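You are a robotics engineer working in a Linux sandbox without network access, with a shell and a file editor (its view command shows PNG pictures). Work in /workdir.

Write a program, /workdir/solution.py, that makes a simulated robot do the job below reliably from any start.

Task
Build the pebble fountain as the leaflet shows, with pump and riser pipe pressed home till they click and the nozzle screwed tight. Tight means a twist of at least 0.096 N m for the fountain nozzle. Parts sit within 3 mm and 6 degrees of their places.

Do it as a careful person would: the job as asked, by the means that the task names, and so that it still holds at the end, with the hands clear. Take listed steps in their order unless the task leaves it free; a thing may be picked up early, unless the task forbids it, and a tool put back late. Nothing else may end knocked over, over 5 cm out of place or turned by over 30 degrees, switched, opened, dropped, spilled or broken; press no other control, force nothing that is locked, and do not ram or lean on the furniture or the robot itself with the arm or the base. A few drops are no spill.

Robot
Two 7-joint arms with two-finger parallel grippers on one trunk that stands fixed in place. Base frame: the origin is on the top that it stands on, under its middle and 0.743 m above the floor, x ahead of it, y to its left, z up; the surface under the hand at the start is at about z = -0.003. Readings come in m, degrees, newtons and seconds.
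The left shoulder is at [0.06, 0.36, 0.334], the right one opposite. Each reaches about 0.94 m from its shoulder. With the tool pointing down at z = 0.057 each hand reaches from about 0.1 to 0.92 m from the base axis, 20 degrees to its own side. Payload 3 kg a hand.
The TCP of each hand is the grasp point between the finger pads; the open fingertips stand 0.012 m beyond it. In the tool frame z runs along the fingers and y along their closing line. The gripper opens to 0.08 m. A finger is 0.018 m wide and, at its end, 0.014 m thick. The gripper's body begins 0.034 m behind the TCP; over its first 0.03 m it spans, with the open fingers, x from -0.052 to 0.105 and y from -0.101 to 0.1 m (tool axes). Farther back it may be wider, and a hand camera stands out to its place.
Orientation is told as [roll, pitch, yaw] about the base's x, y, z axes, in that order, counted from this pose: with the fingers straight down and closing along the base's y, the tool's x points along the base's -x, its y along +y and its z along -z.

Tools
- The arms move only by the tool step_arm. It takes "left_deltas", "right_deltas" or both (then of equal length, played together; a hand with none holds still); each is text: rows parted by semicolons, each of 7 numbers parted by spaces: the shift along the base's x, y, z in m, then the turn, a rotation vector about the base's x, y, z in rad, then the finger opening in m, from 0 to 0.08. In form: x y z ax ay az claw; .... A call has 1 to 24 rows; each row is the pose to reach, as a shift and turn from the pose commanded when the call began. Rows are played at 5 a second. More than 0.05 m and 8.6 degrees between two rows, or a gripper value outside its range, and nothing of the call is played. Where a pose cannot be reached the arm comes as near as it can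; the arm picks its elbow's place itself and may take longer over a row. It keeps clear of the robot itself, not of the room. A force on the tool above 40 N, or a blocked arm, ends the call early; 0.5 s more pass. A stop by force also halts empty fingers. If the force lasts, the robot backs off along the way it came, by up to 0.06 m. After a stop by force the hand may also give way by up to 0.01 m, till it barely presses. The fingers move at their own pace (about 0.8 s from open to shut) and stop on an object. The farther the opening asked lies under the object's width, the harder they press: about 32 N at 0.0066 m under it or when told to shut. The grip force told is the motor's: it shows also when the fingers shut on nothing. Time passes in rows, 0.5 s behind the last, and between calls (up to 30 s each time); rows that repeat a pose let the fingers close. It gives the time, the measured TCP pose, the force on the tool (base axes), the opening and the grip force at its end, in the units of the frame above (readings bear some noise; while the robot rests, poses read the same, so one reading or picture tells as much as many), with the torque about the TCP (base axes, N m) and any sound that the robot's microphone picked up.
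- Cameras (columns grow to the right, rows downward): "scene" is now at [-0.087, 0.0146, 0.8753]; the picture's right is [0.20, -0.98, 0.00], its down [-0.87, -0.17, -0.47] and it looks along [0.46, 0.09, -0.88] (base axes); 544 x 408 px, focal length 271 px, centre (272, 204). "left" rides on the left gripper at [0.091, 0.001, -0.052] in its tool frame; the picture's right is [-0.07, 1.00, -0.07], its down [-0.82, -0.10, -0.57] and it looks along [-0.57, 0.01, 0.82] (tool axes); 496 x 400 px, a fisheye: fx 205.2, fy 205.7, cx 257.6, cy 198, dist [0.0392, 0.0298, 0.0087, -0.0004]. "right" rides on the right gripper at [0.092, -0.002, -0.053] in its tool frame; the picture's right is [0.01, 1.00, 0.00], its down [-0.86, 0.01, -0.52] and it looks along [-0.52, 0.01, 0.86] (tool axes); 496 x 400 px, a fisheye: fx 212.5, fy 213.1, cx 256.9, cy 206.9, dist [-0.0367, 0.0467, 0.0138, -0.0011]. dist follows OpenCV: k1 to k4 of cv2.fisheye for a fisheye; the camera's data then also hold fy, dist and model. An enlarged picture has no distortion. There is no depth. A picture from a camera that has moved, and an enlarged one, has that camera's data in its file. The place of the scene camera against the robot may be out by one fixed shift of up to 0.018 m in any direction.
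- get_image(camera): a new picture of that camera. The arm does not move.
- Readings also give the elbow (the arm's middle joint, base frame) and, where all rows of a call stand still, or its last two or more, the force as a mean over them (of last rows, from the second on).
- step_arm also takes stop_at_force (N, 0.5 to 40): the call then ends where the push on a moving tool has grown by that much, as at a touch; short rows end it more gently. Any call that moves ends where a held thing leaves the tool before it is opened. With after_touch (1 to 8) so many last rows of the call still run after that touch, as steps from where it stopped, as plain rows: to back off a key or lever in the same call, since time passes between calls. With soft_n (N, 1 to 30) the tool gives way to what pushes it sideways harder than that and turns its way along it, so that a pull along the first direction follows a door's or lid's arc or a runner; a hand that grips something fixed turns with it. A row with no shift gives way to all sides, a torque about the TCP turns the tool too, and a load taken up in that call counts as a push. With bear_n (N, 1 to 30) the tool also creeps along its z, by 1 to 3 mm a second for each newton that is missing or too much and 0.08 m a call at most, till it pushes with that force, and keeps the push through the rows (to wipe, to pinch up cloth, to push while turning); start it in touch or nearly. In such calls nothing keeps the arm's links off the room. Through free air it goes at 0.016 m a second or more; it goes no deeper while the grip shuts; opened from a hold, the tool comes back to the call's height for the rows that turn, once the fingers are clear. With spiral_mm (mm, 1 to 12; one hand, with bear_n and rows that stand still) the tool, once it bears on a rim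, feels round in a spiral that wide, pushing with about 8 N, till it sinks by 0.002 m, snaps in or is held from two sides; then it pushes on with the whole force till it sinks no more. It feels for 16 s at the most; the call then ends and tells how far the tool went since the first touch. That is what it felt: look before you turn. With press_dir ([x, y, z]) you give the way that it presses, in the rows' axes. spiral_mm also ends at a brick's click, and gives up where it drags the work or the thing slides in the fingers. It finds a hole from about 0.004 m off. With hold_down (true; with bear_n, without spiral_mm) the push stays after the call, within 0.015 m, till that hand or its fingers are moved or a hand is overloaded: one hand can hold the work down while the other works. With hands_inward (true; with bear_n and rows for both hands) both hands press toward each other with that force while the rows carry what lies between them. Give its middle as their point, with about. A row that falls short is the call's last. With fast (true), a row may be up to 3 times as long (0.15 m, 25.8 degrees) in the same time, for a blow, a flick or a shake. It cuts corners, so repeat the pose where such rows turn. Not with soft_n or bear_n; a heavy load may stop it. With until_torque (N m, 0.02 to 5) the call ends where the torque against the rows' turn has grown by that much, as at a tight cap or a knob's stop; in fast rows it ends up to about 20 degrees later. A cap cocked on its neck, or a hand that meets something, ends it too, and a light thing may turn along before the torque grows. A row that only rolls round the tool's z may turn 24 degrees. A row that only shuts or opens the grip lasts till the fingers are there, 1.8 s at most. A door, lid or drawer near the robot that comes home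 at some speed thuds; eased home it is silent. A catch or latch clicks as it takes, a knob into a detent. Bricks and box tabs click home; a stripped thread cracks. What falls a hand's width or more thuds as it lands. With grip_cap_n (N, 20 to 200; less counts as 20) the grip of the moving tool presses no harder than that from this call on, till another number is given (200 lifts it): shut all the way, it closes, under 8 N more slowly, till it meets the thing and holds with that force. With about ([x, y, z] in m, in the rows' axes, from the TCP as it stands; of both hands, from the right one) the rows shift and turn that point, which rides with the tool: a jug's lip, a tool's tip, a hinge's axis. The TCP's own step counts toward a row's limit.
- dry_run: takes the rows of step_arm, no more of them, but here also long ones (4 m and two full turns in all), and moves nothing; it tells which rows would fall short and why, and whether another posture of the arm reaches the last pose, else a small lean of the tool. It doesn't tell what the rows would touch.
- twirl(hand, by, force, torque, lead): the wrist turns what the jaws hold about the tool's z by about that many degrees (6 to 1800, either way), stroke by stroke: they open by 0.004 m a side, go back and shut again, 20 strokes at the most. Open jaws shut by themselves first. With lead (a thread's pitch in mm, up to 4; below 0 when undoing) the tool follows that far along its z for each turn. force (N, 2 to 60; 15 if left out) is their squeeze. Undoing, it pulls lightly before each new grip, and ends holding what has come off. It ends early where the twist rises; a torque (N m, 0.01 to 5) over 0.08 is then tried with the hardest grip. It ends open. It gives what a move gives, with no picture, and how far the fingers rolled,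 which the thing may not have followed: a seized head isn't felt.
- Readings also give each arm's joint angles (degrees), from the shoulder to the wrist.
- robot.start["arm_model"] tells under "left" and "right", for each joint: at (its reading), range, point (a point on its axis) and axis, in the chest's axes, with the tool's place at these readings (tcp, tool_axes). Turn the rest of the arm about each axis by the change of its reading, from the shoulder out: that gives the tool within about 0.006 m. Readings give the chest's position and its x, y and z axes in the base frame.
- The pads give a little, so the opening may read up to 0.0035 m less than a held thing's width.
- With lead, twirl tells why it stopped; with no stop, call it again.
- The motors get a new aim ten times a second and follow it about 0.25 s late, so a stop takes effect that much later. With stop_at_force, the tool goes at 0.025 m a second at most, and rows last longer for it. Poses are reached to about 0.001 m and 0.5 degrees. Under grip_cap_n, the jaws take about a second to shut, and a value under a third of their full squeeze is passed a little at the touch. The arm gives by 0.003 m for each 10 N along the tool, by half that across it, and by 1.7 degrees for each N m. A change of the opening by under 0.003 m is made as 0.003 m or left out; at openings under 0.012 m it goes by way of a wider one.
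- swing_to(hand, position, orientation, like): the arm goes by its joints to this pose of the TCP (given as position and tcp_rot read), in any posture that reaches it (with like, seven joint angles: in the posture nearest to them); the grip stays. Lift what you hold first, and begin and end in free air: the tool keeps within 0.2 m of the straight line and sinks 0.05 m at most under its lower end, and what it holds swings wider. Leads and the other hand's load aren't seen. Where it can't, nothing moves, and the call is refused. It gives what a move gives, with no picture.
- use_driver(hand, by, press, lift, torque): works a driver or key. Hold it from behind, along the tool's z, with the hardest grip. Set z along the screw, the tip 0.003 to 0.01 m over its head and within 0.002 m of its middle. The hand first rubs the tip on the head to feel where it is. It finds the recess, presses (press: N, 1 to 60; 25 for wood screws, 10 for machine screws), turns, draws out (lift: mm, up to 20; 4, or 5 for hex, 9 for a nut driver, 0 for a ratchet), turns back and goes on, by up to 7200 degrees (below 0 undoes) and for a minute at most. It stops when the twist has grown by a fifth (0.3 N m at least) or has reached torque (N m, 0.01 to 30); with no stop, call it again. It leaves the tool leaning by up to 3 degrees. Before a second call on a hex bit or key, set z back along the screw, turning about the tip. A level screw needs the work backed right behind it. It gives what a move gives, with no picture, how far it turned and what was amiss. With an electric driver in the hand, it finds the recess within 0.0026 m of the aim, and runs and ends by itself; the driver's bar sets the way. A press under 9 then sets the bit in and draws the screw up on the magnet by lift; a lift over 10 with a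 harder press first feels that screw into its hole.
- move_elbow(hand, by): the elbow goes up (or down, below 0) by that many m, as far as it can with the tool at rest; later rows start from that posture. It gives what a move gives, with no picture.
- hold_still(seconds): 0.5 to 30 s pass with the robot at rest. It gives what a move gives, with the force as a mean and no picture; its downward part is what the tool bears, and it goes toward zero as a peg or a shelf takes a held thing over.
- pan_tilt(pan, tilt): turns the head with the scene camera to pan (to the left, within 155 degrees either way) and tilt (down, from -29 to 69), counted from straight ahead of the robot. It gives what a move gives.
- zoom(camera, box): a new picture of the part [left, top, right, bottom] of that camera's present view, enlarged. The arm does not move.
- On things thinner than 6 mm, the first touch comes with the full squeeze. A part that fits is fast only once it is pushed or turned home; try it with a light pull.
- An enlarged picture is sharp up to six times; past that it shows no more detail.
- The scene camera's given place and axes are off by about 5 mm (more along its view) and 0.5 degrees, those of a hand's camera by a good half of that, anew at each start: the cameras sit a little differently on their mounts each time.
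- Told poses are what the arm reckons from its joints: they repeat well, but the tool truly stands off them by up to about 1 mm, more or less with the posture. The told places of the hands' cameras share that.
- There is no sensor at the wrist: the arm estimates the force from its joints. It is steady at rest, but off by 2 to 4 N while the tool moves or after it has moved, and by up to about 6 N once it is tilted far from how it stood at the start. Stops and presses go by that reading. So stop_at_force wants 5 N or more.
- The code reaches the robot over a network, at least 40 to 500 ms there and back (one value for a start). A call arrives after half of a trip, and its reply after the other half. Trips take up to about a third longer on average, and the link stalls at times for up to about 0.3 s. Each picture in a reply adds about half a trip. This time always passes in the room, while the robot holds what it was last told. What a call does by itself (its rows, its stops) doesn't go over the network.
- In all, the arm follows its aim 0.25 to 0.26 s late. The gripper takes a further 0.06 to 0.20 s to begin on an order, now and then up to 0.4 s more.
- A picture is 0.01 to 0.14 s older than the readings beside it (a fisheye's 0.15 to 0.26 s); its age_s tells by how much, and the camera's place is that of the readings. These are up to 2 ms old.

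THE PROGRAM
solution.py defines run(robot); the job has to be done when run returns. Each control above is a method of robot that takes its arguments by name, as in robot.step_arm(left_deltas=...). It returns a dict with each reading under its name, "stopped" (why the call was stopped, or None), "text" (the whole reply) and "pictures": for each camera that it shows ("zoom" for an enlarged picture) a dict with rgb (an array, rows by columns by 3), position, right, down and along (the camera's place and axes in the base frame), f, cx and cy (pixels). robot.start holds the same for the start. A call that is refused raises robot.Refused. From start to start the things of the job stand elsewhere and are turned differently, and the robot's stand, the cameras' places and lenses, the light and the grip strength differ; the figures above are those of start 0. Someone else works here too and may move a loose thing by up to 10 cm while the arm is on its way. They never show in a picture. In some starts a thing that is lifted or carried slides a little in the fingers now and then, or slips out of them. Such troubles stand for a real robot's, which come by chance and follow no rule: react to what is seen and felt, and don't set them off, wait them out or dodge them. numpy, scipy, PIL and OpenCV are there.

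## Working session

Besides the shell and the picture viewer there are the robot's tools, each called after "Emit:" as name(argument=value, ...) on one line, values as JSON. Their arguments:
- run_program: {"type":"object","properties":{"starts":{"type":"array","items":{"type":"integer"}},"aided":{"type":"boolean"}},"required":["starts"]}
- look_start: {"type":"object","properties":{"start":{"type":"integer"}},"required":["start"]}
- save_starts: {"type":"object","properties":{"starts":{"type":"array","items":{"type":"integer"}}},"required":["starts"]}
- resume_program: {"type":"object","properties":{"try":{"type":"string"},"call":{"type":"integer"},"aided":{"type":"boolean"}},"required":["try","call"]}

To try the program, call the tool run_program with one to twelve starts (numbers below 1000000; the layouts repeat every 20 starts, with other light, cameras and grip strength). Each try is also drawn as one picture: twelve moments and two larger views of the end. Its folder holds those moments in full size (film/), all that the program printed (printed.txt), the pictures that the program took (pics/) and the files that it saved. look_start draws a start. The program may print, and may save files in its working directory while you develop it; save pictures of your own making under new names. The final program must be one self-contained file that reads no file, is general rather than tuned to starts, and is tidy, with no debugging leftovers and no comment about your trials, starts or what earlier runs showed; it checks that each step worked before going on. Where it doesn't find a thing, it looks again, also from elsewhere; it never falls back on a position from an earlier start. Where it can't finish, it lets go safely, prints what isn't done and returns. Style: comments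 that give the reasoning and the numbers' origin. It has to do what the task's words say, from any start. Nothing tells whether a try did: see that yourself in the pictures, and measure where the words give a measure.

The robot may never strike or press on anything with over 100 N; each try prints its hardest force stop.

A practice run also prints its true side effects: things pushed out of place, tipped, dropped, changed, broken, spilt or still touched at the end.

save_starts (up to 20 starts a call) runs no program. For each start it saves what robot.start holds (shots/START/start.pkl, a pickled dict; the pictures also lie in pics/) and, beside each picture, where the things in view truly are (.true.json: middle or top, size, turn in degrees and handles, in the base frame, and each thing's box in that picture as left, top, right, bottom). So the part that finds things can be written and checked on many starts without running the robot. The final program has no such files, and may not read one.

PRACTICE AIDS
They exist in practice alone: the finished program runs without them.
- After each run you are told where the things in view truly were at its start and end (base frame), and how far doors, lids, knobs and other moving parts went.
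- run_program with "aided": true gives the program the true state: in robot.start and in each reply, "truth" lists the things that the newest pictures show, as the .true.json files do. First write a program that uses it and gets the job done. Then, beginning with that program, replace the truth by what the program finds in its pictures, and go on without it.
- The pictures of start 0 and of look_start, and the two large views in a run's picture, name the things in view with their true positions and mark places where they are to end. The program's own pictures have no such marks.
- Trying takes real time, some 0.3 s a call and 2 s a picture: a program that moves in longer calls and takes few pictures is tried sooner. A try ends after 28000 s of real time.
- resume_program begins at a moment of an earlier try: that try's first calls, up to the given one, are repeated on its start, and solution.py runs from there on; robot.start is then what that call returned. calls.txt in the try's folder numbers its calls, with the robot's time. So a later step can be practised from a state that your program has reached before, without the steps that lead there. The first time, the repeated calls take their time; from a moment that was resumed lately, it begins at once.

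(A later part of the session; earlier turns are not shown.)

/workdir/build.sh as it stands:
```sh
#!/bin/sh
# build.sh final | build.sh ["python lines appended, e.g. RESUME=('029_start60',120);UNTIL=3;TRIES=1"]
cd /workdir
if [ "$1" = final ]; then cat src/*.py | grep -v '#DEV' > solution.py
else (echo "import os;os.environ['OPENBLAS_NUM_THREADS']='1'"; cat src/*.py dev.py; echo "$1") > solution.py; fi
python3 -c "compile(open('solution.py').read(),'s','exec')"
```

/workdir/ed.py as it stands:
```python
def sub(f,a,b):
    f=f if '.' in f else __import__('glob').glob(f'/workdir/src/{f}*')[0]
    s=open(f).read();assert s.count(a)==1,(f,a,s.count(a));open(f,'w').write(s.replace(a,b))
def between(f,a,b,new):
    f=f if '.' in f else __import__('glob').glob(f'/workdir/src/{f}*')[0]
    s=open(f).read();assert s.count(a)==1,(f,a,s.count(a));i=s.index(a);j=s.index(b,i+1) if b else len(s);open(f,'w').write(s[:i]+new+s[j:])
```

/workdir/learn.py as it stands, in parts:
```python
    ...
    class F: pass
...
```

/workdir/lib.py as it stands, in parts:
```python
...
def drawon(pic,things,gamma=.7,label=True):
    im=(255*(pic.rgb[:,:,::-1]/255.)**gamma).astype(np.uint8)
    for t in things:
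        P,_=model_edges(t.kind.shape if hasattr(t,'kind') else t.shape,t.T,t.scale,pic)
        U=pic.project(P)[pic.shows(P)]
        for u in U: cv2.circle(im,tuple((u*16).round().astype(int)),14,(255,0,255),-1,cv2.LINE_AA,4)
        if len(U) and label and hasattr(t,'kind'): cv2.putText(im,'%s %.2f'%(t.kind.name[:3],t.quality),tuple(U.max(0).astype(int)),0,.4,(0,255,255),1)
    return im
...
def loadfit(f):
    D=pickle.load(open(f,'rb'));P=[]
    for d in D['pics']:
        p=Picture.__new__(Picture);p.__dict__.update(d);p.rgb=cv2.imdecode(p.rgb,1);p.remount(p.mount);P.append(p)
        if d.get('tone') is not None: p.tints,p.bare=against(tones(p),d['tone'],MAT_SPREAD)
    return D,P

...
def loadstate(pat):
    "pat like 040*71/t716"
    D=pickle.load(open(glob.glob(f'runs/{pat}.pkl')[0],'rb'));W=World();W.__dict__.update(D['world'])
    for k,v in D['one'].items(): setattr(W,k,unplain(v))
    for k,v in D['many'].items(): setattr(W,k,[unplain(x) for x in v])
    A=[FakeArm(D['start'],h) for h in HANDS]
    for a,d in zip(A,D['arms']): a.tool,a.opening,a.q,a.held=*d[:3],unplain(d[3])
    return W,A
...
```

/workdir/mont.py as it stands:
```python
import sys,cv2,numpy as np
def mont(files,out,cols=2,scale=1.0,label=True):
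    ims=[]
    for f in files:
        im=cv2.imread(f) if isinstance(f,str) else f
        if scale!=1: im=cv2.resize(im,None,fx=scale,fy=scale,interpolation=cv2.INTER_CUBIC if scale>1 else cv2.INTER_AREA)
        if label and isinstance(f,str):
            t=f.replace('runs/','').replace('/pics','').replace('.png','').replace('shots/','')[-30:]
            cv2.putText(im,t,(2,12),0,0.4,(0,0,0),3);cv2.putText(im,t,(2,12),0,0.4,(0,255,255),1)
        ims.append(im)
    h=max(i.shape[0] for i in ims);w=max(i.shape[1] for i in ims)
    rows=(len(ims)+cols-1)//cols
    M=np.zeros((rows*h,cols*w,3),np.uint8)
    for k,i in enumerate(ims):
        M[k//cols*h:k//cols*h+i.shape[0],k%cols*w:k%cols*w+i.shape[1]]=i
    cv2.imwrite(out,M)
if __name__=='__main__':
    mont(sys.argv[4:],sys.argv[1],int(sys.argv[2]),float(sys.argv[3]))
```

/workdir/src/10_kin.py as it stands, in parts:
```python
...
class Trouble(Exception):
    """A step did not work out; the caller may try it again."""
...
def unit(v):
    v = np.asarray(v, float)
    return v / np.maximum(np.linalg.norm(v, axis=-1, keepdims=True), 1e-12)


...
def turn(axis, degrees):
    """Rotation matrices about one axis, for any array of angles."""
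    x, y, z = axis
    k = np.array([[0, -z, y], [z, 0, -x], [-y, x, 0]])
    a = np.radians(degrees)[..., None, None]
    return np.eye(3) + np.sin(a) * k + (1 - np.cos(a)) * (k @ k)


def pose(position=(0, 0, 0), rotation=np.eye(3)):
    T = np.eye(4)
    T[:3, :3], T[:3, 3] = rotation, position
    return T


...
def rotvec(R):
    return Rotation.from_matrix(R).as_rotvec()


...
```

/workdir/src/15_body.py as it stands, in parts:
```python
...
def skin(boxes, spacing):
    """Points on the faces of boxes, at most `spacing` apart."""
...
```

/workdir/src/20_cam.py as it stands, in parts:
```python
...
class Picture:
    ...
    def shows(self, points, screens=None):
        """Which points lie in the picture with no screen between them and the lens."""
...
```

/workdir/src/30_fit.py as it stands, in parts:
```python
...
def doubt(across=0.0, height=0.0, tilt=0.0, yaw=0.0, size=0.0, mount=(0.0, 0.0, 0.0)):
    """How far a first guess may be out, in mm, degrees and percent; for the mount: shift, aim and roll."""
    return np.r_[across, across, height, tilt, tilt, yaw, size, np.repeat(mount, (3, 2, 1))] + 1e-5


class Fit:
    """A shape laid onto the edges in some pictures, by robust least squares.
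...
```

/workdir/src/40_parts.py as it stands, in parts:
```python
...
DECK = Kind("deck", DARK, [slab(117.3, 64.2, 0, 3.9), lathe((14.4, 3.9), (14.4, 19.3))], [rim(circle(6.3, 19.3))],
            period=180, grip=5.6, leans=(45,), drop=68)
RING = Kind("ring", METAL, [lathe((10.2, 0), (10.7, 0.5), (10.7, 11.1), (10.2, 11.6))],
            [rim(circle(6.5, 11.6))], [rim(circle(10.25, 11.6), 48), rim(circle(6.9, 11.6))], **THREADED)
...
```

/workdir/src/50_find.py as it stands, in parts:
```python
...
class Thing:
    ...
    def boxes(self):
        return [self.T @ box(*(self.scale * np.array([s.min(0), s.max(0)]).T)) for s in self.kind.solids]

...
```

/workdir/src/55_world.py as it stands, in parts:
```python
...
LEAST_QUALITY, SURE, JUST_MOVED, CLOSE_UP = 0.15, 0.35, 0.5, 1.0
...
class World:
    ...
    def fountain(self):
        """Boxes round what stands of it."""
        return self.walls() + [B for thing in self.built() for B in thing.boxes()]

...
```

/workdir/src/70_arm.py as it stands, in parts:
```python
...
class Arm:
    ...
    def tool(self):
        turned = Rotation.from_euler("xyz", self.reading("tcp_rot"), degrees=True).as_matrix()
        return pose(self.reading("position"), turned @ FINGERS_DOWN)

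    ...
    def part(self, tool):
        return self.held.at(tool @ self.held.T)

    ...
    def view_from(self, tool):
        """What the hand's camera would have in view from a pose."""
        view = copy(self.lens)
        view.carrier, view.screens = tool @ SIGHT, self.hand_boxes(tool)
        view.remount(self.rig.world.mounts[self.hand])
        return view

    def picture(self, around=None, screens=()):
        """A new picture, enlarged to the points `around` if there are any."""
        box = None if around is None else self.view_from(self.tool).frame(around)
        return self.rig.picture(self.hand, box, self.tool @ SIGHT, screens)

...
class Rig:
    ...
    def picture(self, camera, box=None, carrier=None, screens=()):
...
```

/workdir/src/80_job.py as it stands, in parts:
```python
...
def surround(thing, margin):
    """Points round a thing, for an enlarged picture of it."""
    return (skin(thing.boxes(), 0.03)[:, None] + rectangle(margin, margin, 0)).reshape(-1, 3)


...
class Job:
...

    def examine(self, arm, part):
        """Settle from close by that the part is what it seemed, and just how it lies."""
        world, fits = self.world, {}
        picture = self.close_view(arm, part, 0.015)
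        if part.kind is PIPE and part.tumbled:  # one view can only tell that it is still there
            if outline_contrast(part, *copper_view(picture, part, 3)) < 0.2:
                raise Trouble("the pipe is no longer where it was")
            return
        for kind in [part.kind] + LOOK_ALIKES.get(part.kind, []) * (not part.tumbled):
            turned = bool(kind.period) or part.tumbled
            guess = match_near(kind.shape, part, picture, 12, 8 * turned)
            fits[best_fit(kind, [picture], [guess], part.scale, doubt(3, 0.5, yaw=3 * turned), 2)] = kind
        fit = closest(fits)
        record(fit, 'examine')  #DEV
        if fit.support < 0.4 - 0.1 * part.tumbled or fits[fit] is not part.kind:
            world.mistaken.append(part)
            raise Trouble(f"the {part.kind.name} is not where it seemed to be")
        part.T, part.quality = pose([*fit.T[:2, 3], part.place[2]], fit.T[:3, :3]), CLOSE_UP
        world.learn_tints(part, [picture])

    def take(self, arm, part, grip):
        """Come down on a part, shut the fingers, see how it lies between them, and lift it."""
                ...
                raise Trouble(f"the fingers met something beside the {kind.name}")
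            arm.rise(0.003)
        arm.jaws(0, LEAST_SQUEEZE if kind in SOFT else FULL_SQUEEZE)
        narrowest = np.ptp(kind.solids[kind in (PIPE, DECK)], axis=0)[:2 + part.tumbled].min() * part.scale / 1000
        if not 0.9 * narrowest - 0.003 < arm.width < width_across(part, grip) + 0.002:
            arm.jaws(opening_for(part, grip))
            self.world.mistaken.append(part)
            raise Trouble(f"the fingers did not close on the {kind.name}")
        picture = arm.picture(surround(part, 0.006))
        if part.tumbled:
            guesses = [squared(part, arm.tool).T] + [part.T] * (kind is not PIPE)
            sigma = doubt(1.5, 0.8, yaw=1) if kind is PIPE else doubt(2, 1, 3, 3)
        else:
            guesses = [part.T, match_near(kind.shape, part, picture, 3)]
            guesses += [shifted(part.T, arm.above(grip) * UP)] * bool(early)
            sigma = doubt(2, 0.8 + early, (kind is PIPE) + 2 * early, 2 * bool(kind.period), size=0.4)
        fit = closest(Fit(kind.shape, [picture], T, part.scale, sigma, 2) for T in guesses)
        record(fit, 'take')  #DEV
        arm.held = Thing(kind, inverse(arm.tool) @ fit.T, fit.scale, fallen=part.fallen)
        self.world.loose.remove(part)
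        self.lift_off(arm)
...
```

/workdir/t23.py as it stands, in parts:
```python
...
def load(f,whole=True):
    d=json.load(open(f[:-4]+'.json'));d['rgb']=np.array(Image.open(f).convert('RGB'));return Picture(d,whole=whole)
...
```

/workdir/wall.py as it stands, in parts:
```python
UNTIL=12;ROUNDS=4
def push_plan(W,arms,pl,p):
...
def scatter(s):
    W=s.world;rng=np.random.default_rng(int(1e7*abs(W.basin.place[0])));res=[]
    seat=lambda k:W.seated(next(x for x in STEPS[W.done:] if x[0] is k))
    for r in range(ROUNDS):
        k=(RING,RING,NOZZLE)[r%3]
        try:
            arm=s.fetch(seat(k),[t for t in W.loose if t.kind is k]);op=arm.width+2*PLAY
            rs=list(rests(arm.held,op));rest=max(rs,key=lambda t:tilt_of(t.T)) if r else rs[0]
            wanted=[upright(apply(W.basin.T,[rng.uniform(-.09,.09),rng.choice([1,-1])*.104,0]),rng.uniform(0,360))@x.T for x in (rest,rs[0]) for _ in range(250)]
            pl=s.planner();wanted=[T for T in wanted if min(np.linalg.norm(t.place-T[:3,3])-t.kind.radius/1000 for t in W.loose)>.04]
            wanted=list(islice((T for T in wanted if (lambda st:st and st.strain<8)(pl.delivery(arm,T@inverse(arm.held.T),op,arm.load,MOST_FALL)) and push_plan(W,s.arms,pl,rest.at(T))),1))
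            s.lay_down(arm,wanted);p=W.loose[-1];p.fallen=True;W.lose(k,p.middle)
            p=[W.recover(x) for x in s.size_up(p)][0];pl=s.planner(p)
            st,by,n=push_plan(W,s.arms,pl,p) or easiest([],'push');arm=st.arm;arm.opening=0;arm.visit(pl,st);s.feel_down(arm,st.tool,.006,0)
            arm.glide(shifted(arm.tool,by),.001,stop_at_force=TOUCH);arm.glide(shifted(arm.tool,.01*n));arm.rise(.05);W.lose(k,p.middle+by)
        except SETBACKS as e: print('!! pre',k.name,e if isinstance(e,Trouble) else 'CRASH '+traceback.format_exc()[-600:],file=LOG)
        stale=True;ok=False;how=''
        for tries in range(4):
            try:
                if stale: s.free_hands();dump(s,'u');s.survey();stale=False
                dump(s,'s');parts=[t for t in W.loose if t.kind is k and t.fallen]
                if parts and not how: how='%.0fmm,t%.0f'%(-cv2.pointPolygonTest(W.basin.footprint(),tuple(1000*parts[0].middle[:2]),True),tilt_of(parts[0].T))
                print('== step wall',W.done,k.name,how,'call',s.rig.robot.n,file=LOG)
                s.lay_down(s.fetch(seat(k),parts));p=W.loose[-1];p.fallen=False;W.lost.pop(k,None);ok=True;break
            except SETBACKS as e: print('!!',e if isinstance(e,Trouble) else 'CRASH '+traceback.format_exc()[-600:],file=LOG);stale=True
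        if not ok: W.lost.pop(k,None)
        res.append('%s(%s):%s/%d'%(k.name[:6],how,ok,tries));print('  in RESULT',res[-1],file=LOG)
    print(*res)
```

```bash
cd /workdir && cat > tmp/e.py <<'EOF'
exec(open('ed.py').read())
sub('80','''    def examine(self, arm, part):
        """Settle from close by that the part is what it seemed, and just how it lies."""
        world, fits = self.world, {}
''','''    def hidden(self, arm, part):
        """Whether the fountain hides most of a fallen part from a hand's camera."""
        shown = arm.view_from(arm.tool).shows(skin(part.boxes(), 0.004), self.world.fountain())
        return part.fallen and shown.mean() < 0.25

    def examine(self, arm, part):
        """Settle from close by that the part is what it seemed, and just how it lies."""
        world, fits = self.world, {}
        if part.quality == CLOSE_UP and self.hidden(arm, part):  # it was seen from above; the fingers will check it
            return
''')
sub('80','''            world.mistaken.append(part)
            raise Trouble(f"the {part.kind.name} is not where it seemed to be")
''','''            world.mistaken.append(part)
            if part.fallen:  # should it be found there again, the next look is from another side
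                arm.failures.append(arm.tool)
            raise Trouble(f"the {part.kind.name} is not where it seemed to be")
''')
sub('80','''        picture = arm.picture(surround(part, 0.006))
        if part.tumbled:
''','''        picture = arm.picture(surround(part, 0.006))
        if part.fallen:
            picture.screens += self.world.fountain()
        if part.tumbled or self.hidden(arm, part):
''')
EOF
python3 tmp/e.py && cat > t30.py <<'EOF'
exec(open('lib.py').read())
for s,st in ((207,'s809'),(213,'s795')):
    W,A=loadstate('078_start%d/%s'%(s,st));J=Job.__new__(Job);J.world=W
    for f in sorted(glob.glob(f'runs/078_start{s}/f12_*examine.pkl')+glob.glob(f'runs/078_start{s}/f12_*take.pkl'))[:12]:
        D=pickle.load(open(f,'rb'));p=Thing(RING,D['T'],D['scale'],1.,True)
        i=int(np.argmin([np.linalg.norm(T[:3,3]-p.place) for T in D['tools']]));v=A[i].view_from(D['tools'][i])
        print(f[14:],'%.2f'%v.shows(skin(p.boxes(),.004),W.fountain()).mean(),end='; ')
EOF
./py t30.py; grep -n "failures" src/*.py | cut -c1-150
```

```text
src/60_plan.py:243:            strain += 8 * sum(np.allclose(tool[:2], T[:2], atol=[0.3] * 3 + [0.03]) for T in arm.failures)
src/70_arm.py:23:        self.failures = []              # poses at which something went wrong
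src/70_arm.py:99:            self.failures.append(T)
src/70_arm.py:180:                self.failures.append(station.tool)
src/80_job.py:264:                arm.failures.append(arm.tool)
src/80_job.py:279:                arm.failures.append(grip)
src/80_job.py:326:        arm.failures.append(tool)  # should the part have stayed behind, the next try goes another wayTraceback (most recent call last):
  File "/workdir/t30.py", line 6, in <module>
    i=int(np.argmin([np.linalg.norm(T[:3,3]-p.place) for T in D['tools']]));v=A[i].view_from(D['tools'][i])
                                                                              ^^^^^^^^^^^^^^
AttributeError: 'FakeArm' object has no attribute 'view_from'
```

```bash
cd /workdir && sed -i 's/k=(RING,RING,NOZZLE)\[r%3\]/k=(RING,RING,NOZZLE,RING,CUP)[r%5]/; s/ROUNDS=4/ROUNDS=5/; s/\*\.104,0\]),rng/*(.094+k.radius\/1000),0]),rng/' wall.py && grep -c "k.radius/1000),0" wall.py && ./build.sh "$(cat wall.py)" && echo built
```

```text
1
built
```

Emit:
run_program(starts=[207,208,213])

```text
start 207: the program ran to its end; ended at 2487 s after 1401 calls; force stops 0; side effects: none; picture: runs/079_start207/film.png
truly, at the start (base frame, m): fountain basin middle [0.375, 0.102, 0.027], turned -88.0 degrees; filter cartridge middle [0.526, 0.213, 0.012], turned 159.0 degrees; filter cartridge middle [0.506, 0.118, 0.012], turned 140.0 degrees; fountain deck middle [0.347, 0.456, 0.005], turned -88.0 degrees; candle cup middle [0.405, -0.194, 0.002], turned -96.0 degrees; tea light middle [0.257, 0.036, 0.003], turned -87.0 degrees; candle cup middle [0.39, -0.315, 0.002], turned 94.0 degrees; tea light middle [0.299, -0.344, 0.003], turned 63.0 degrees; grey pebble middle [0.099, -0.174, 0.004], turned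 128.0 degrees; spacer ring middle [0.579, 0.112, 0.001], turned -95.0 degrees; red pebble middle [0.26, -0.136, 0.004], turned -143.0 degrees; spacer ring middle [0.521, 0.028, 0.001], turned -33.0 degrees; white pebble middle [0.22, -0.254, 0.004], turned 45.0 degrees; spacer ring middle [0.499, 0.534, 0.001], turned -146.0 degrees; black pebble middle [0.107, -0.072, 0.004], turned 51.0 degrees; spacer ring middle [0.471, 0.493, 0.011], turned -158.0 degrees
truly, at the end (base frame, m): fountain basin middle [0.375, 0.102, 0.027], turned -88.0 degrees; fountain deck middle [0.375, 0.102, 0.059], turned -88.0 degrees; candle cup middle [0.371, -0.14, 0.002], turned 3.0 degrees; tea light middle [0.257, 0.036, 0.003], turned -87.0 degrees; candle cup middle [0.39, -0.315, 0.002], turned 94.0 degrees; tea light middle [0.299, -0.344, 0.003], turned 63.0 degrees; grey pebble middle [0.376, 0.101, 0.078], turned -88.0 degrees; red pebble middle [0.376, 0.101, 0.108], turned -63.0 degrees; white pebble middle [0.375, 0.102, 0.137], turned -108.0 degrees; spacer ring middle [0.19, -0.08, 0.001], turned 97.0 degrees; black pebble middle [0.374, 0.103, 0.166], turned -73.0 degrees; yellow pebble middle [0.508, -0.096, 0.003], turned 56.0 degrees; riser pipe middle [0.375, 0.102, 0.124], turned -151.0 degrees; fountain nozzle middle [0.561, 0.15, 0.007], turned 179.0 degrees; fountain leaflet middle [0.665, -0.201, 0.138], turned -98.0 degrees
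ring(175mm,t0):True/0 ring(11mm,t0):True/0 nozzle(12mm,t89):True/0 ring(11mm,t0):True/0 cup(23mm,t0):True/0
steps 12 calls 1401 real 2127 cpu 360 MB 426

start 208: the program ran to its end; ended at 3082 s after 1633 calls; force stops 0; side effects: none; picture: runs/079_start208/film.png
truly, at the start (base frame, m): fountain basin middle [0.41, 0.115, 0.026], turned -106.0 degrees; filter cartridge middle [0.271, -0.083, 0.011], turned 108.0 degrees; filter cartridge middle [0.187, 0.28, 0.011], turned 65.0 degrees; fountain deck middle [0.238, 0.52, 0.004], turned 81.0 degrees; candle cup middle [0.417, -0.08, 0.0], turned 173.0 degrees; tea light middle [0.405, -0.207, 0.002], turned -169.0 degrees; candle cup middle [0.497, -0.12, 0.0], turned 26.0 degrees; tea light middle [0.385, -0.326, 0.002], turned 112.0 degrees; grey pebble middle [0.286, -0.274, 0.003], turned -109.0 degrees; spacer ring middle [0.349, 0.296, 0.0], turned -160.0 degrees; red pebble middle [0.533, 0.067, 0.003], turned 38.0 degrees; spacer ring middle [0.466, 0.46, 0.01], turned -32.0 degrees; white pebble middle [0.094, 0.094, 0.002], turned 51.0 degrees; spacer ring middle [0.734, 0.317, 0.0], turned 177.0 degrees; black pebble middle [0.183, -0.246, 0.002], turned -162.0 degrees; spacer ring middle [0.636, 0.248, 0.0], turned -50.0 degrees
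truly, at the end (base frame, m): fountain basin middle [0.411, 0.116, 0.026], turned -106.0 degrees; filter cartridge middle [0.4, 0.078, 0.021], turned 75.0 degrees; fountain deck middle [0.411, 0.115, 0.057], turned 74.0 degrees; candle cup middle [0.38, -0.101, 0.0], turned 135.0 degrees; tea light middle [0.405, -0.207, 0.002], turned -169.0 degrees; candle cup middle [0.497, -0.12, 0.0], turned 26.0 degrees; tea light middle [0.385, -0.326, 0.002], turned 112.0 degrees; grey pebble middle [0.411, 0.114, 0.076], turned -106.0 degrees; spacer ring middle [0.619, 0.271, 0.0], turned 105.0 degrees; red pebble middle [0.41, 0.114, 0.106], turned -80.0 degrees; spacer ring middle [0.41, 0.115, 0.091], turned -91.0 degrees; white pebble middle [0.41, 0.115, 0.135], turned -125.0 degrees; yellow pebble middle [0.13, -0.06, 0.002], turned 166.0 degrees; fountain pump middle [0.411, 0.116, 0.024], turned -106.0 degrees; fountain nozzle middle [0.28, -0.11, 0.006], turned -68.0 degrees; fountain leaflet middle [0.66, -0.173, 0.129], turned -100.0 degrees
no red pebble can be reached
ring(11mm,t0):True/0 ring(11mm,t0):True/0 nozzle(12mm,t90):True/0 ring(12mm,t0):True/0 cup(28mm,t90):True/0
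steps 12 calls 1633 real 2433 cpu 332 MB 418

start 213: the program ran to its end; ended at 1675 s after 957 calls; force stops 0; side effects: none; picture: runs/079_start213/film.png
truly, at the start (base frame, m): fountain basin middle [0.337, 0.098, 0.027], turned -79.0 degrees; filter cartridge middle [0.14, 0.057, 0.012], turned -32.0 degrees; filter cartridge middle [0.223, 0.096, 0.012], turned 128.0 degrees; fountain deck middle [0.222, 0.373, 0.005], turned -85.0 degrees; candle cup middle [0.431, -0.154, 0.001], turned -94.0 degrees; tea light middle [0.486, 0.02, 0.003], turned 30.0 degrees; candle cup middle [0.455, -0.094, 0.001], turned -103.0 degrees; tea light middle [0.501, -0.279, 0.003], turned 105.0 degrees; grey pebble middle [0.169, -0.198, 0.004], turned 103.0 degrees; spacer ring middle [0.04, 0.227, 0.001], turned 7.0 degrees; red pebble middle [0.317, -0.095, 0.004], turned 8.0 degrees; spacer ring middle [0.462, 0.136, 0.001], turned 6.0 degrees; white pebble middle [0.386, -0.295, 0.003], turned 103.0 degrees; spacer ring middle [0.556, 0.337, 0.001], turned -141.0 degrees; black pebble middle [0.278, -0.191, 0.003], turned -105.0 degrees; spacer ring middle [0.636, 0.277, 0.001], turned 1.0 degrees
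truly, at the end (base frame, m): fountain basin middle [0.337, 0.097, 0.027], turned -79.0 degrees; filter cartridge middle [0.328, 0.135, 0.023], turned -78.0 degrees; filter cartridge middle [0.344, 0.06, 0.022], turned 102.0 degrees; fountain deck middle [0.476, 0.141, 0.005], turned 101.0 degrees; candle cup middle [0.431, -0.154, 0.001], turned -94.0 degrees; tea light middle [0.486, 0.02, 0.003], turned 30.0 degrees; candle cup middle [0.455, -0.094, 0.001], turned -103.0 degrees; tea light middle [0.501, -0.279, 0.003], turned 105.0 degrees; grey pebble middle [0.169, -0.198, 0.004], turned 103.0 degrees; spacer ring middle [0.04, 0.227, 0.001], turned 7.0 degrees; red pebble middle [0.317, -0.095, 0.004], turned 8.0 degrees; white pebble middle [0.386, -0.295, 0.003], turned 103.0 degrees; spacer ring middle [0.556, 0.337, 0.001], turned -141.0 degrees; black pebble middle [0.278, -0.191, 0.003], turned -105.0 degrees; spacer ring middle [0.19, -0.03, 0.001], turned -29.0 degrees; yellow pebble middle [0.333, -0.334, 0.003], turned 148.0 degrees
the deck slipped out of the fingers
no deck can be reached
the fingers did not close on the deck
the fingers met something beside the deck
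the fingers met something beside the deck
the fingers did not close on the deck
the fingers did not close on the deck
no deck is to be seen
Not done: deck, grey pebble, ring, red pebble, ring, white pebble, ring, black pebble, ring, yellow pebble, nozzle, cup, cup, tea light, tea light
steps 4 calls 957 real 1606 cpu 532 MB 455
```

```bash
cd /workdir && cp final_v3.py solution.py; cp -r src src.bak10; awk '/== step 4/{f=1} f' runs/079_start213/log.txt | grep -E '^!!|Error|in plan|== step|in sized|in lead|jaws<take|fit .*(examine|take)|STOP' | cut -c1-170 | head -70; cat > t30.py <<'EOF'
import glob,cv2,numpy as np
fs=sorted(glob.glob('runs/079_start213/f04_*_0.jpg'))[:18]
ims=[cv2.imread(f) for f in fs];ims+=[ims[0]*0]*(-len(ims)%6)
cv2.imwrite('tmp/w.png',np.vstack([np.hstack(ims[i:i+6]) for i in range(0,len(ims),6)]))
EOF
python3 t30.py
```

```text
== step 4 deck call 241 cpu 56 loose 15
  fit 04_031_examine deck sup 0.75/0.51 mv [-0.3  0.3 -0.1  0. ] at [222.4 373.4  -5. ] 95.2 sc 1.025
253 423 jaws<take<take<fetch r [224.8 371.2  15.8] F [-0.6, -1.8, -3.3] w 0.0293 33.6  
  fit 04_032_take deck sup 0.78/0.50 mv [ 0.  -0.7  0.1  0.1  0. ] at [222.4 372.7  -4.8] 95.2 sc 1.025
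275 460 feel_down<insert r [330.3 102.6 231.6] F [-2.7, -0.4, 3.8] w 0.029 34.2 STOP stopped in row 2 (right hand): the force on the tool changed by as muc 
288 477 feel_down<insert r [331.2 101.9 240.5] F [-1.2, -1.9, 3.4] w 0.029 34.3 STOP stopped in row 7 (right hand): the force on the tool changed by as muc 
301 494 feel_down<insert r [332.2 101.7 240.7] F [-2.7, -1.2, 2.4] w 0.029 33.8 STOP stopped in row 8 (right hand): the force on the tool changed by as muc 
308 502 move<measure_seat<insert r [326.8  99.1 259.9] F [-1.3, -0.2, 3.7] w 0.0 27.0 STOP stopped in row 6 (right hand): the held thing left the tool; the comma 
!! the deck slipped out of the fingers
  in lead 0.29 0.15 [444.   202.    51.13]
  in sized deck q 0.13 col 0.11 tilt 0 [336. 114.   5.] None
  in lead 0.21 0.15 [480.    52.    51.13]
  in sized deck q 0.17 col 0.27 tilt 0 [491.  14.   8.] None
  in lead 0.09 0.15 [132.   304.     3.13]
  in sized deck q 0.07 col 0.07 tilt 36 [ 40. 216. -13.] None
== step 4 deck call 392 cpu 126 loose 13
  in plan none deck
!! no deck can be reached
  in lead 0.31 0.15 [444.   202.    27.13]
  in sized deck q 0.10 col 0.08 tilt 0 [338. 109.   1.] None
  in lead 0.13 0.15 [480.    52.    27.13]
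  in sized deck q 0.46 col 0.60 tilt 19 [469. 138.  35.] None
== step 4 deck call 467 cpu 191 loose 13
  in plan 11.5 right left lean 19 [0.47 0.14 0.03] None 1s
  fit 04_048_examine deck sup 0.38/0.26 mv [-0.4 -0.2  0.4  0.2] at [461.2 133.6  33.4] -78.3 sc 1.025
  in plan 10.4 right left lean 19 [0.46 0.13 0.03] None 1s
477 817 jaws<take<take<fetch l [467.1 135.4  50. ] F [1.1, 0.9, 0.8] w 0.0 25.0  
478 819 jaws<take<take<fetch l [467.1 135.4  50. ] F [1.1, 0.9, 0.8] w 0.037 0.0  
!! the fingers did not close on the deck
  in lead 0.27 0.15 [444.   202.    27.13]
  in sized deck q 0.48 col 0.59 tilt 11 [472. 141.   6.] None
  in lead 0.16 0.15 [132.   316.     3.13]
  in sized deck q 0.21 col 0.25 tilt 47 [310. 145.  19.] None
  in lead 0.15 0.15 [486.    52.    15.13]
  in sized deck q 0.33 col 0.53 tilt 116 [527. 126.  11.] None
== step 4 deck call 571 cpu 272 loose 13
  in plan 11.3 right left lean 11 [0.47 0.14 0.  ] None 1s
  fit 04_052_examine deck sup 0.46/0.37 mv [ 0.1 -0.4  0.3  0.1] at [471.8 140.3   4.2] 102.3 sc 1.025
582 1014 take<take<fetch l [475.5 140.4  38.3] F [0.5, -0.2, 3.0] w 0.0371 0.0 STOP stopped in row 7 (left hand): the force on the tool changed by as much 
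!! the fingers met something beside the deck
  in lead 0.30 0.15 [444.   202.     3.13]
  in sized deck q 0.50 col 0.59 tilt 10 [472. 141.   8.] None
== step 4 deck call 642 cpu 328 loose 14
  in plan 11.5 right left lean 10 [0.47 0.14 0.01] None 1s
  fit 04_054_examine deck sup 0.50/0.39 mv [-0.4 -0.  -0.5 -0.5] at [470.5 140.4   5.8] 101.5 sc 1.025
651 1133 take<take<fetch l [473.4 140.6  40.7] F [-0.3, 1.0, 1.0] w 0.0372 0.5 STOP stopped in row 7 (left hand): the force on the tool changed by as much 
!! the fingers met something beside the deck
  in lead 0.28 0.15 [456.   202.    39.13]
  in sized deck q 0.52 col 0.75 tilt 10 [474. 141.  11.] None
== step 4 deck call 711 cpu 384 loose 14
  in plan 11.6 right right lean 10 [0.47 0.14 0.01] None 1s
  fit 04_056_examine deck sup 0.49/0.37 mv [-0.4 -0.9  0.5  1.1] at [472.5 138.7   9.4] 101.5 sc 1.025
722 1256 take<take<fetch r [476.4 140.1  38.6] F [-0.1, 0.2, 0.6] w 0.038 0.1 STOP stopped in row 10 (right hand): the force on the tool changed by as mu 
724 1260 jaws<take<take<fetch r [475.3 139.4  41.3] F [2.9, 0.3, -0.2] w 0.0 25.6  
725 1262 jaws<take<take<fetch r [475.3 139.3  41.2] F [2.9, 0.3, -0.1] w 0.038 0.1  
!! the fingers did not close on the deck
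  in lead 0.30 0.15 [456.   196.     3.13]
  in sized deck q 0.45 col 0.64 tilt 9 [479. 142.   7.] None
  in lead 0.21 0.15 [510.    52.     3.13]
  in sized deck q 0.23 col 0.36 tilt 0 [496.  15.   3.] None
  in lead 0.12 0.15 [348.    40.   207.13]
  in sized deck q 0.27 col 0.35 tilt 0 [497.  15.  -3.] None
== step 4 deck call 816 cpu 458 loose 14
  in plan 11.6 right right lean 9 [0.48 0.14 0.01] None 1s
  fit 04_060_examine deck sup 0.43/0.29 mv [ 0.5 -0.   0.  -0. ] at [477.6 140.4   5.4] -73.7 sc 1.025
  in plan 10.5 right right lean 9 [0.48 0.14 0.01] None 1s
827 1444 take<take<fetch r [481.4 141.5  30.5] F [1.2, -0.5, 0.6] w 0.0377 0.1 STOP stopped in row 10 (right hand): the force on the tool changed by as mu 
829 1447 jaws<take<take<fetch r [480.9 141.3  33. ] F [0.8, 0.2, 0.0] w 0.0 26.7  
830 1450 jaws<take<take<fetch r [480.9 141.3  33. ] F [0.8, 0.3, -0.2] w 0.038 0.0  
!! the fingers did not close on the deck
```

View /workdir/tmp/w.png

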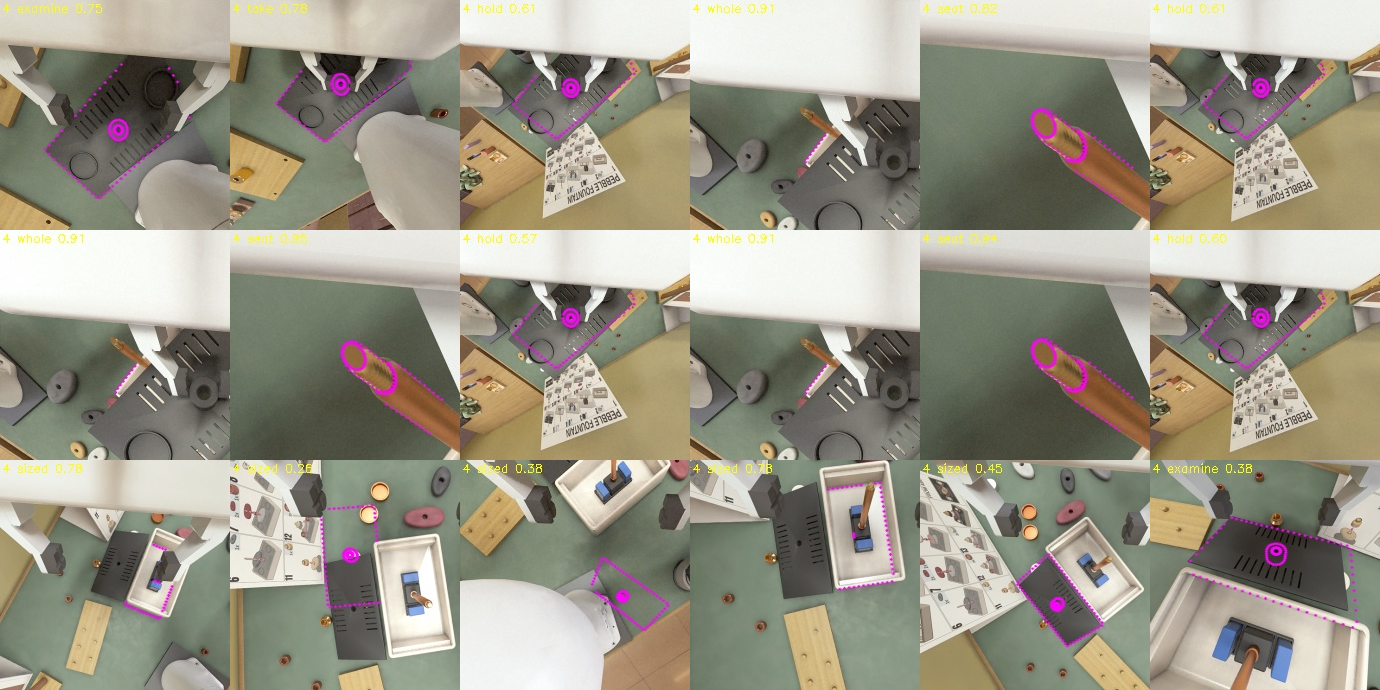

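```bash
cd /workdir && awk '/== step 4/{f=1} /^!!/{if(f)exit} f' runs/079_start213/log.txt | grep -E 'hold deck|in deck|feel_down|fit .*seat|lift_off' | cut -c1-190 | head -30; for r in 076_start213 078_start213; do echo $r; awk '/== step 4/{f=1} /== step 5/{exit} f' runs/$r/log.txt | grep -E 'hold deck|in deck|feel_down<insert|fit .*(seat|take)' | cut -c1-190; done; echo; echo "deck pecks per run:"; for f in runs/0[5-7]*/log.txt; do grep -c "  in deck: left" $f; done | sort | uniq -c
```

```text
255 426 move<rise<lift_off r [224.3 371.   40.5] F [-2.0, -2.8, -4.7] w 0.0293 34.6  
256 427 lift_off<take<take r [234.4 371.2  40.9] F [-1.8, -2.2, -4.0] w 0.0293 34.1  
257 430 lift_off<take<take r [234.7 371.2 180.2] F [0.6, -0.9, -4.5] w 0.0293 33.9  
  hold deck: sup 0.61 clo 0.34 slid True 0.34 by [  2.62  -2.59 -11.72] [ 0.96  1.34 -0.43]
  fit 04_033_hold deck sup 0.61/0.34 mv [ 2.6 -2.6  0.3  1.   1.3 -0.4] at [340.3  96.1 258.1] -79.0 sc 1.025
  fit 04_035_seat deck sup 0.82/0.49 mv [0.  0.3 0.2] at [337.   97.8  35.3] -78.5 sc 1.025
271 454 move<feel_down<insert r [331.1 102.  259.6] F [-0.6, -0.6, 2.0] w 0.029 33.5  
272 455 feel_down<insert r [330.8 102.8 255.3] F [-2.2, -1.2, 2.3] w 0.029 34.4  
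273 456 feel_down<insert r [331.2 101.8 247. ] F [-1.2, -0.8, 3.3] w 0.029 34.1  
274 458 feel_down<insert r [330.3 102.4 231.7] F [-2.3, -0.6, 3.9] w 0.029 34.2  
275 460 feel_down<insert r [330.3 102.6 231.6] F [-2.7, -0.4, 3.8] w 0.029 34.2 STOP stopped in row 2 (right hand): the force on the tool changed by as muc 
  in deck: left 150.1 short 46.6 depth 163.3 off [0.01 0.33 0.23] 0.14 err [-0.68  0.47] [ 0.09 -0.12 -0.13]
  hold deck: sup 0.61 clo 0.37 slid False 0.37 by [-0.49  0.1  -0.03] [ 0.   -0.   -0.21]
  fit 04_036_hold deck sup 0.61/0.37 mv [-0.5  0.1 -0.  -0.2] at [336.1  97.7 232.3] -78.7 sc 1.025
  fit 04_038_seat deck sup 0.95/0.67 mv [0.6 0.2 0.1] at [337.   97.6  35.2] -78.5 sc 1.025
285 473 move<feel_down<insert r [331.5 101.5 259.4] F [-1.5, -0.9, 1.3] w 0.029 34.3  
286 474 feel_down<insert r [331.6 102.3 255.7] F [-0.2, -1.2, 3.0] w 0.029 34.0  
287 475 feel_down<insert r [330.9 101.2 247. ] F [-1.6, 0.1, 1.5] w 0.029 34.1  
288 477 feel_down<insert r [331.2 101.9 240.5] F [-1.2, -1.9, 3.4] w 0.029 34.3 STOP stopped in row 7 (right hand): the force on the tool changed by as muc 
  in deck: left 159.2 short 46.6 depth 163.3 off [0.02 0.15 0.06] 0.12 err [-0.27  0.07] [-0.13 -0.33  0.01]
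  hold deck: sup 0.57 clo 0.38 slid False 0.40 by [ 0.2  -0.05 -0.05] [ 0.   -0.   -0.08]
  fit 04_039_hold deck sup 0.57/0.38 mv [ 0.2 -0.  -0.  -0.1] at [337.3  97.2 232.1] -78.4 sc 1.025
  fit 04_041_seat deck sup 0.94/0.55 mv [ 0.5  0.4 -0. ] at [336.9  97.8  35.1] -78.5 sc 1.025
298 490 move<feel_down<insert r [332.2 101.6 259.5] F [-1.7, -2.0, 0.6] w 0.029 34.4  
299 490 feel_down<insert r [331.7 101.5 254.3] F [-0.2, -1.0, 1.8] w 0.029 33.7  
300 492 feel_down<insert r [332.4 101.2 248.1] F [-1.3, -0.9, 1.8] w 0.029 33.7  
301 494 feel_down<insert r [332.2 101.7 240.7] F [-2.7, -1.2, 2.4] w 0.029 33.8 STOP stopped in row 8 (right hand): the force on the tool changed by as muc 
  in deck: left 159.4 short 46.5 depth 163.3 off [-0.11  0.36 -0.03] 0.15 err [0.05 0.27] [-0.03  0.2   0.07]
  hold deck: sup 0.60 clo 0.39 slid False 0.42 by [-0.17  0.02 -0.03] [-0.   -0.    0.26]
  fit 04_042_hold deck sup 0.60/0.39 mv [-0.2  0.  -0.   0.3] at [337.8  97.1 232.4] -78.0 sc 1.025
076_start213
  fit 04_032_take deck sup 0.82/0.49 mv [-0.5 -0.3 -0.1 -0.  -0. ] at [221.7 373.1  -5.1] 95.2 sc 1.025
  hold deck: sup 0.60 clo 0.46 slid True 0.46 by [ 1.7  -1.44  3.67] [1.2  0.75 3.15]
  fit 04_033_hold deck sup 0.60/0.46 mv [ 1.7 -1.4  3.7  1.2  0.7  3.1] at [339.4  97.2 273.1] -74.9 sc 1.025
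  fit 04_036_take deck sup 0.64/0.51 mv [-0.2 -0.4 -0.7 -0.1 -0.2] at [ 488.3 -386.1   -5.7] 23.9 sc 1.023
  hold deck: sup 0.76 clo 0.54 slid False 0.57 by [-0.48 -0.17 -0.53] [-0.  0.  2.]
  fit 04_037_hold deck sup 0.76/0.54 mv [-0.5 -0.2 -0.5  2. ] at [335.4  97.  271. ] 103.6 sc 1.023
  fit 04_039_seat deck sup 0.92/0.68 mv [ 0.1  0.1 -0.4] at [337.   97.7  34.6] -78.5 sc 1.025
352 603 move<feel_down<insert r [334.9  99.7 248.7] F [0.8, -0.5, 1.6] w 0.0293 34.5  
353 604 feel_down<insert r [335.  101.1 244.3] F [0.8, -1.2, 2.1] w 0.0293 33.7  
354 605 feel_down<insert r [335.7 100.2 236.8] F [1.8, 0.2, 1.4] w 0.0293 34.1  
355 608 feel_down<insert r [335.4 100.  219.9] F [0.5, -0.5, 1.9] w 0.0293 34.7  
356 614 feel_down<insert r [335.3 100.6 131.1] F [1.3, 1.1, 1.9] w 0.0293 34.2  
357 615 feel_down<insert r [335.4 100.8 127.9] F [-0.6, 0.7, 2.4] w 0.0293 34.6  
  in deck: left 57.5 short 57.2 depth 163.3 off [ 0.08  0.14 -0.41] -0.03 err [-0.01  0.38] [-0.28  0.12 -0.49]
078_start213
  fit 04_032_take deck sup 0.75/0.52 mv [ 0.4 -0.5  0.1  0.1  0. ] at [222.6 372.7  -4.6] 95.3 sc 1.025
  hold deck: sup 0.78 clo 0.54 slid True 0.54 by [ 1.78 -1.11 -2.96] [-1.29 -1.33  0.33]
  fit 04_033_hold deck sup 0.78/0.54 mv [ 1.8 -1.1  1.  -1.3 -1.3  0.3] at [339.4  97.2 265.9] -78.3 sc 1.025
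  fit 04_035_seat deck sup 0.74/0.47 mv [-0.4 -0.1  0.4] at [336.6  97.9  35.6] -78.4 sc 1.025
261 443 move<feel_down<insert r [333.2 100.4 251.4] F [-1.5, -0.2, 0.8] w 0.029 33.9  
262 443 feel_down<insert r [333.6  99.3 247.5] F [-2.1, -0.4, 1.3] w 0.029 33.9  
263 444 feel_down<insert r [332.7 100.1 240.1] F [-1.6, 0.1, 1.9] w 0.029 34.3  
264 448 feel_down<insert r [333.6  99.7 223.2] F [-1.3, -0.9, 3.9] w 0.029 33.7  
265 453 feel_down<insert r [333.   99.8 132.7] F [0.2, -1.0, 1.2] w 0.029 34.2  
266 454 feel_down<insert r [333.5  99.7 129.4] F [-0.9, -0.5, 1.9] w 0.029 33.4  
  in deck: left 55.5 short 54.8 depth 163.3 off [-0.39  0.46  0.38] 0.06 err [0.19 0.02] [-0.39 -0.   -0.11]

deck pecks per run:
     31 0
     54 1
      2 3
```

```bash
cd /workdir && sed -n 40,80p lib.py | cut -c1-220; grep -n "^DECK = " -A7 src/40_parts.py; grep -h "hold deck" runs/0[5-7]*/log.txt | awk '{print $6, $8}' | sort | uniq -c | awk '{printf "%s×%s/%s ", $1,$2,$3}'
```

```text
KINDS={k.name:k for k in {s[0] for s in STEPS}}
class FakeArm:
    def __init__(s,start,h):
        s.hand=h;s.kinematics=Kinematics(start,h);s.stand=stand_balls(s.kinematics.shoulder);s.failures=[];s.trail=[];s.q=PARKED
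        o=Kinematics(start,HANDS[h=='left']);T,u,f=arm_balls(o,PARKED)
        s.neighbour=np.r_[stand_balls(o.shoulder),u[0],f[0],hand_balls(T,NO_LOAD)[0]]
def loadworld(s):
    D=pickle.load(open(f'tmp/w{s}.pkl','rb'));W=World();W.basin=Thing(BASIN,D['basin'],D['scale']);W.board=Thing(BOARD,D['board'],W.scale);W.clutter=D['clutter'];W.bare=D.get('bare')
    W.loose=[Thing(KINDS[n],T,W.scale,q) for n,T,q in D['loose']]
    W.leaflets=[Thing(LEAFLET,*l) for l in D.get('leaflets',[])]
    return W,[FakeArm(D['start'],h) for h in HANDS]
def mapimg(pl):
    h=np.clip((pl.heights-pl.world.table)/.35,0,1)**.5
    return cv2.applyColorMap(np.uint8(255*h),cv2.COLORMAP_TURBO)[::-1,::-1][50:620,100:1000]

def loadfit(f):
    D=pickle.load(open(f,'rb'));P=[]
    for d in D['pics']:
        p=Picture.__new__(Picture);p.__dict__.update(d);p.rgb=cv2.imdecode(p.rgb,1);p.remount(p.mount);P.append(p)
        if d.get('tone') is not None: p.tints,p.bare=against(tones(p),d['tone'],MAT_SPREAD)
    return D,P

KINDS.update({k.name:k for k in (BASIN,BOARD,LEAFLET)})
def unplain(d): return d and Thing(KINDS[d[0].rstrip('01')],*d[1:])
def loadstate(pat):
    "pat like 040*71/t716"
    D=pickle.load(open(glob.glob(f'runs/{pat}.pkl')[0],'rb'));W=World();W.__dict__.update(D['world'])
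    for k,v in D['one'].items(): setattr(W,k,unplain(v))
    for k,v in D['many'].items(): setattr(W,k,[unplain(x) for x in v])
    A=[FakeArm(D['start'],h) for h in HANDS]
    for a,d in zip(A,D['arms']): a.tool,a.opening,a.q,a.held=*d[:3],unplain(d[3])
    return W,A
import json,os
def loadpics(run,lo,hi,W):
    "survey pictures of a run, from its pics folder"
    D=pickle.load(open(glob.glob(f'runs/{run}/s*.pkl')[0],'rb'));st=D['start'];A=[FakeArm(st,h) for h in HANDS];out=[];br={}
    for h in HANDS:
        tool=pose(st[h+'_position'],Rotation.from_euler('xyz',st[h+'_tcp_rot'],degrees=True).as_matrix()@FINGERS_DOWN);br[h]=Picture(st['pictures'][h],tool@SIGHT).bracket
    for f in sorted(glob.glob(f'runs/{run}/pics/*.png'),key=lambda f:int(os.path.basename(f).split('_')[0])):
        n,key=os.path.basename(f)[:-4].split('_')
        if key!='zoom': cam=key
77:DECK = Kind("deck", DARK, [slab(117.3, 64.2, 0, 3.9), lathe((14.4, 3.9), (14.4, 19.3))], [rim(circle(6.3, 19.3))],
78-            period=180, grip=5.6, leans=(45,), drop=68)
79-RING = Kind("ring", METAL, [lathe((10.2, 0), (10.7, 0.5), (10.7, 11.1), (10.2, 11.6))],
80-            [rim(circle(6.5, 11.6))], [rim(circle(10.25, 11.6), 48), rim(circle(6.9, 11.6))], **THREADED)
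81-RING.shape[0] = only(RING.shape[0], lambda x, y, z: z < 10)  # the top face outshines the chamfer round it
82-NOZZLE = Kind("nozzle", METAL, [lathe((11.9, 0), (12.4, 0.5), (12.4, 13.3)), lathe((8.7, 23.2), (8.7, 23.3))],
83-              [rim(circle(7.15, 23.3), 16)], [rim(circle(7.15, 23.3)), rim(circle(2.9, 15.8), 12)],
84-              grip=2, leans=(45, 20, 0))
1×0.34/True 1×0.37/False 1×0.38/False 1×0.39/False 1×0.46/True 1×0.48/False 1×0.50/False 1×0.51/False 2×0.53/False 6×0.54/False 1×0.54/True 3×0.55/False 4×0.56/False 8×0.57/False 3×0.58/False 5×0.59/False 3×0.60/False 5×0.61/False 2×0.61/True 1×0.62/False 1×0.63/False 1×0.63/True 1×0.64/True 2×0.65/False 2×0.65/True 1×0.66/True 2×0.67/False 1×0.68/True 1×0.72/True 3×mv/-0.2 1×mv/-0.4 1×mv/-0.5 7×mv/0. 13×mv/0.1 8×mv/0.2 7×mv/0.3 9×mv/0.4 4×mv/0.5 2×mv/0.6 2×mv/0.7 1×mv/0.8 1×mv/0.9 1×mv/1. 1×mv/1.7 1×mv/1.8 1×mv/2.6 
```

```bash
cd /workdir && cat > t31.py <<'EOF'
exec(open('lib.py').read())
D,P=loadfit('runs/079_start213/f04_033_hold.pkl');p=P[0];T0=D['T0'];sc=D['scale0'];tool=D['tools'][1]
rng=np.random.default_rng(0);F=[]
for i in range(150):
    x=np.r_[rng.normal(0,3,3)/1000];r=rng.normal(0,5,3)
    T=pose(T0[:3,3]+x,turn(unit(r),np.linalg.norm(r))@T0[:3,:3])
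    F.append(Fit(DECK.shape,P,T,sc,doubt(3,3,3,3),3))
F.sort(key=lambda f:-f.closeness)
for f in F[:5]: print('%.2f %.2f'%(f.closeness,f.support),1000*(f.T-T0)[:3,3],np.degrees(rotvec(f.T[:3,:3]@T0[:3,:3].T)),'tool axes',np.degrees(rotvec(f.T[:3,:3]@T0[:3,:3].T))@tool[:3,:3])
ims=[drawon(p,[Thing(DECK,T,sc)],.55,False)[::-1,::-1] for T in (T0,D['T'],F[0].T)];print(ims[0].shape,tool[:3,:3])
h,w=ims[0].shape[:2]
cv2.imwrite('tmp/w.png',np.hstack([cv2.resize(i[int(.15*h):int(.65*h),int(.15*w):int(.85*w)],(560,400)) for i in ims]))
EOF
./py t31.py
```

```text
0.46 0.66 [ 6.45 -3.02  7.28] [-1.12 -4.65  3.67] tool axes [ 3.72  4.52 -1.43]
0.46 0.62 [7.71 3.27 2.26] [-7.18 -4.06  1.33] tool axes [-1.76  7.37 -3.52]
0.45 0.60 [6.78 2.69 2.04] [-7.53 -7.14  1.15] tool axes [-0.89 10.13 -2.37]
0.45 0.62 [7.7  2.67 6.12] [-7.81 -0.82  1.2 ] tool axes [-3.48  5.02 -5.08]
0.44 0.68 [ 6.22 -1.3   2.98] [ 6.61 -8.61  6.  ] tool axes [11.5   3.55  2.99]
(496, 496, 3) [[ 0.59 -0.55  0.58]
 [-0.39 -0.83 -0.4 ]
 [ 0.7   0.01 -0.71]]
```

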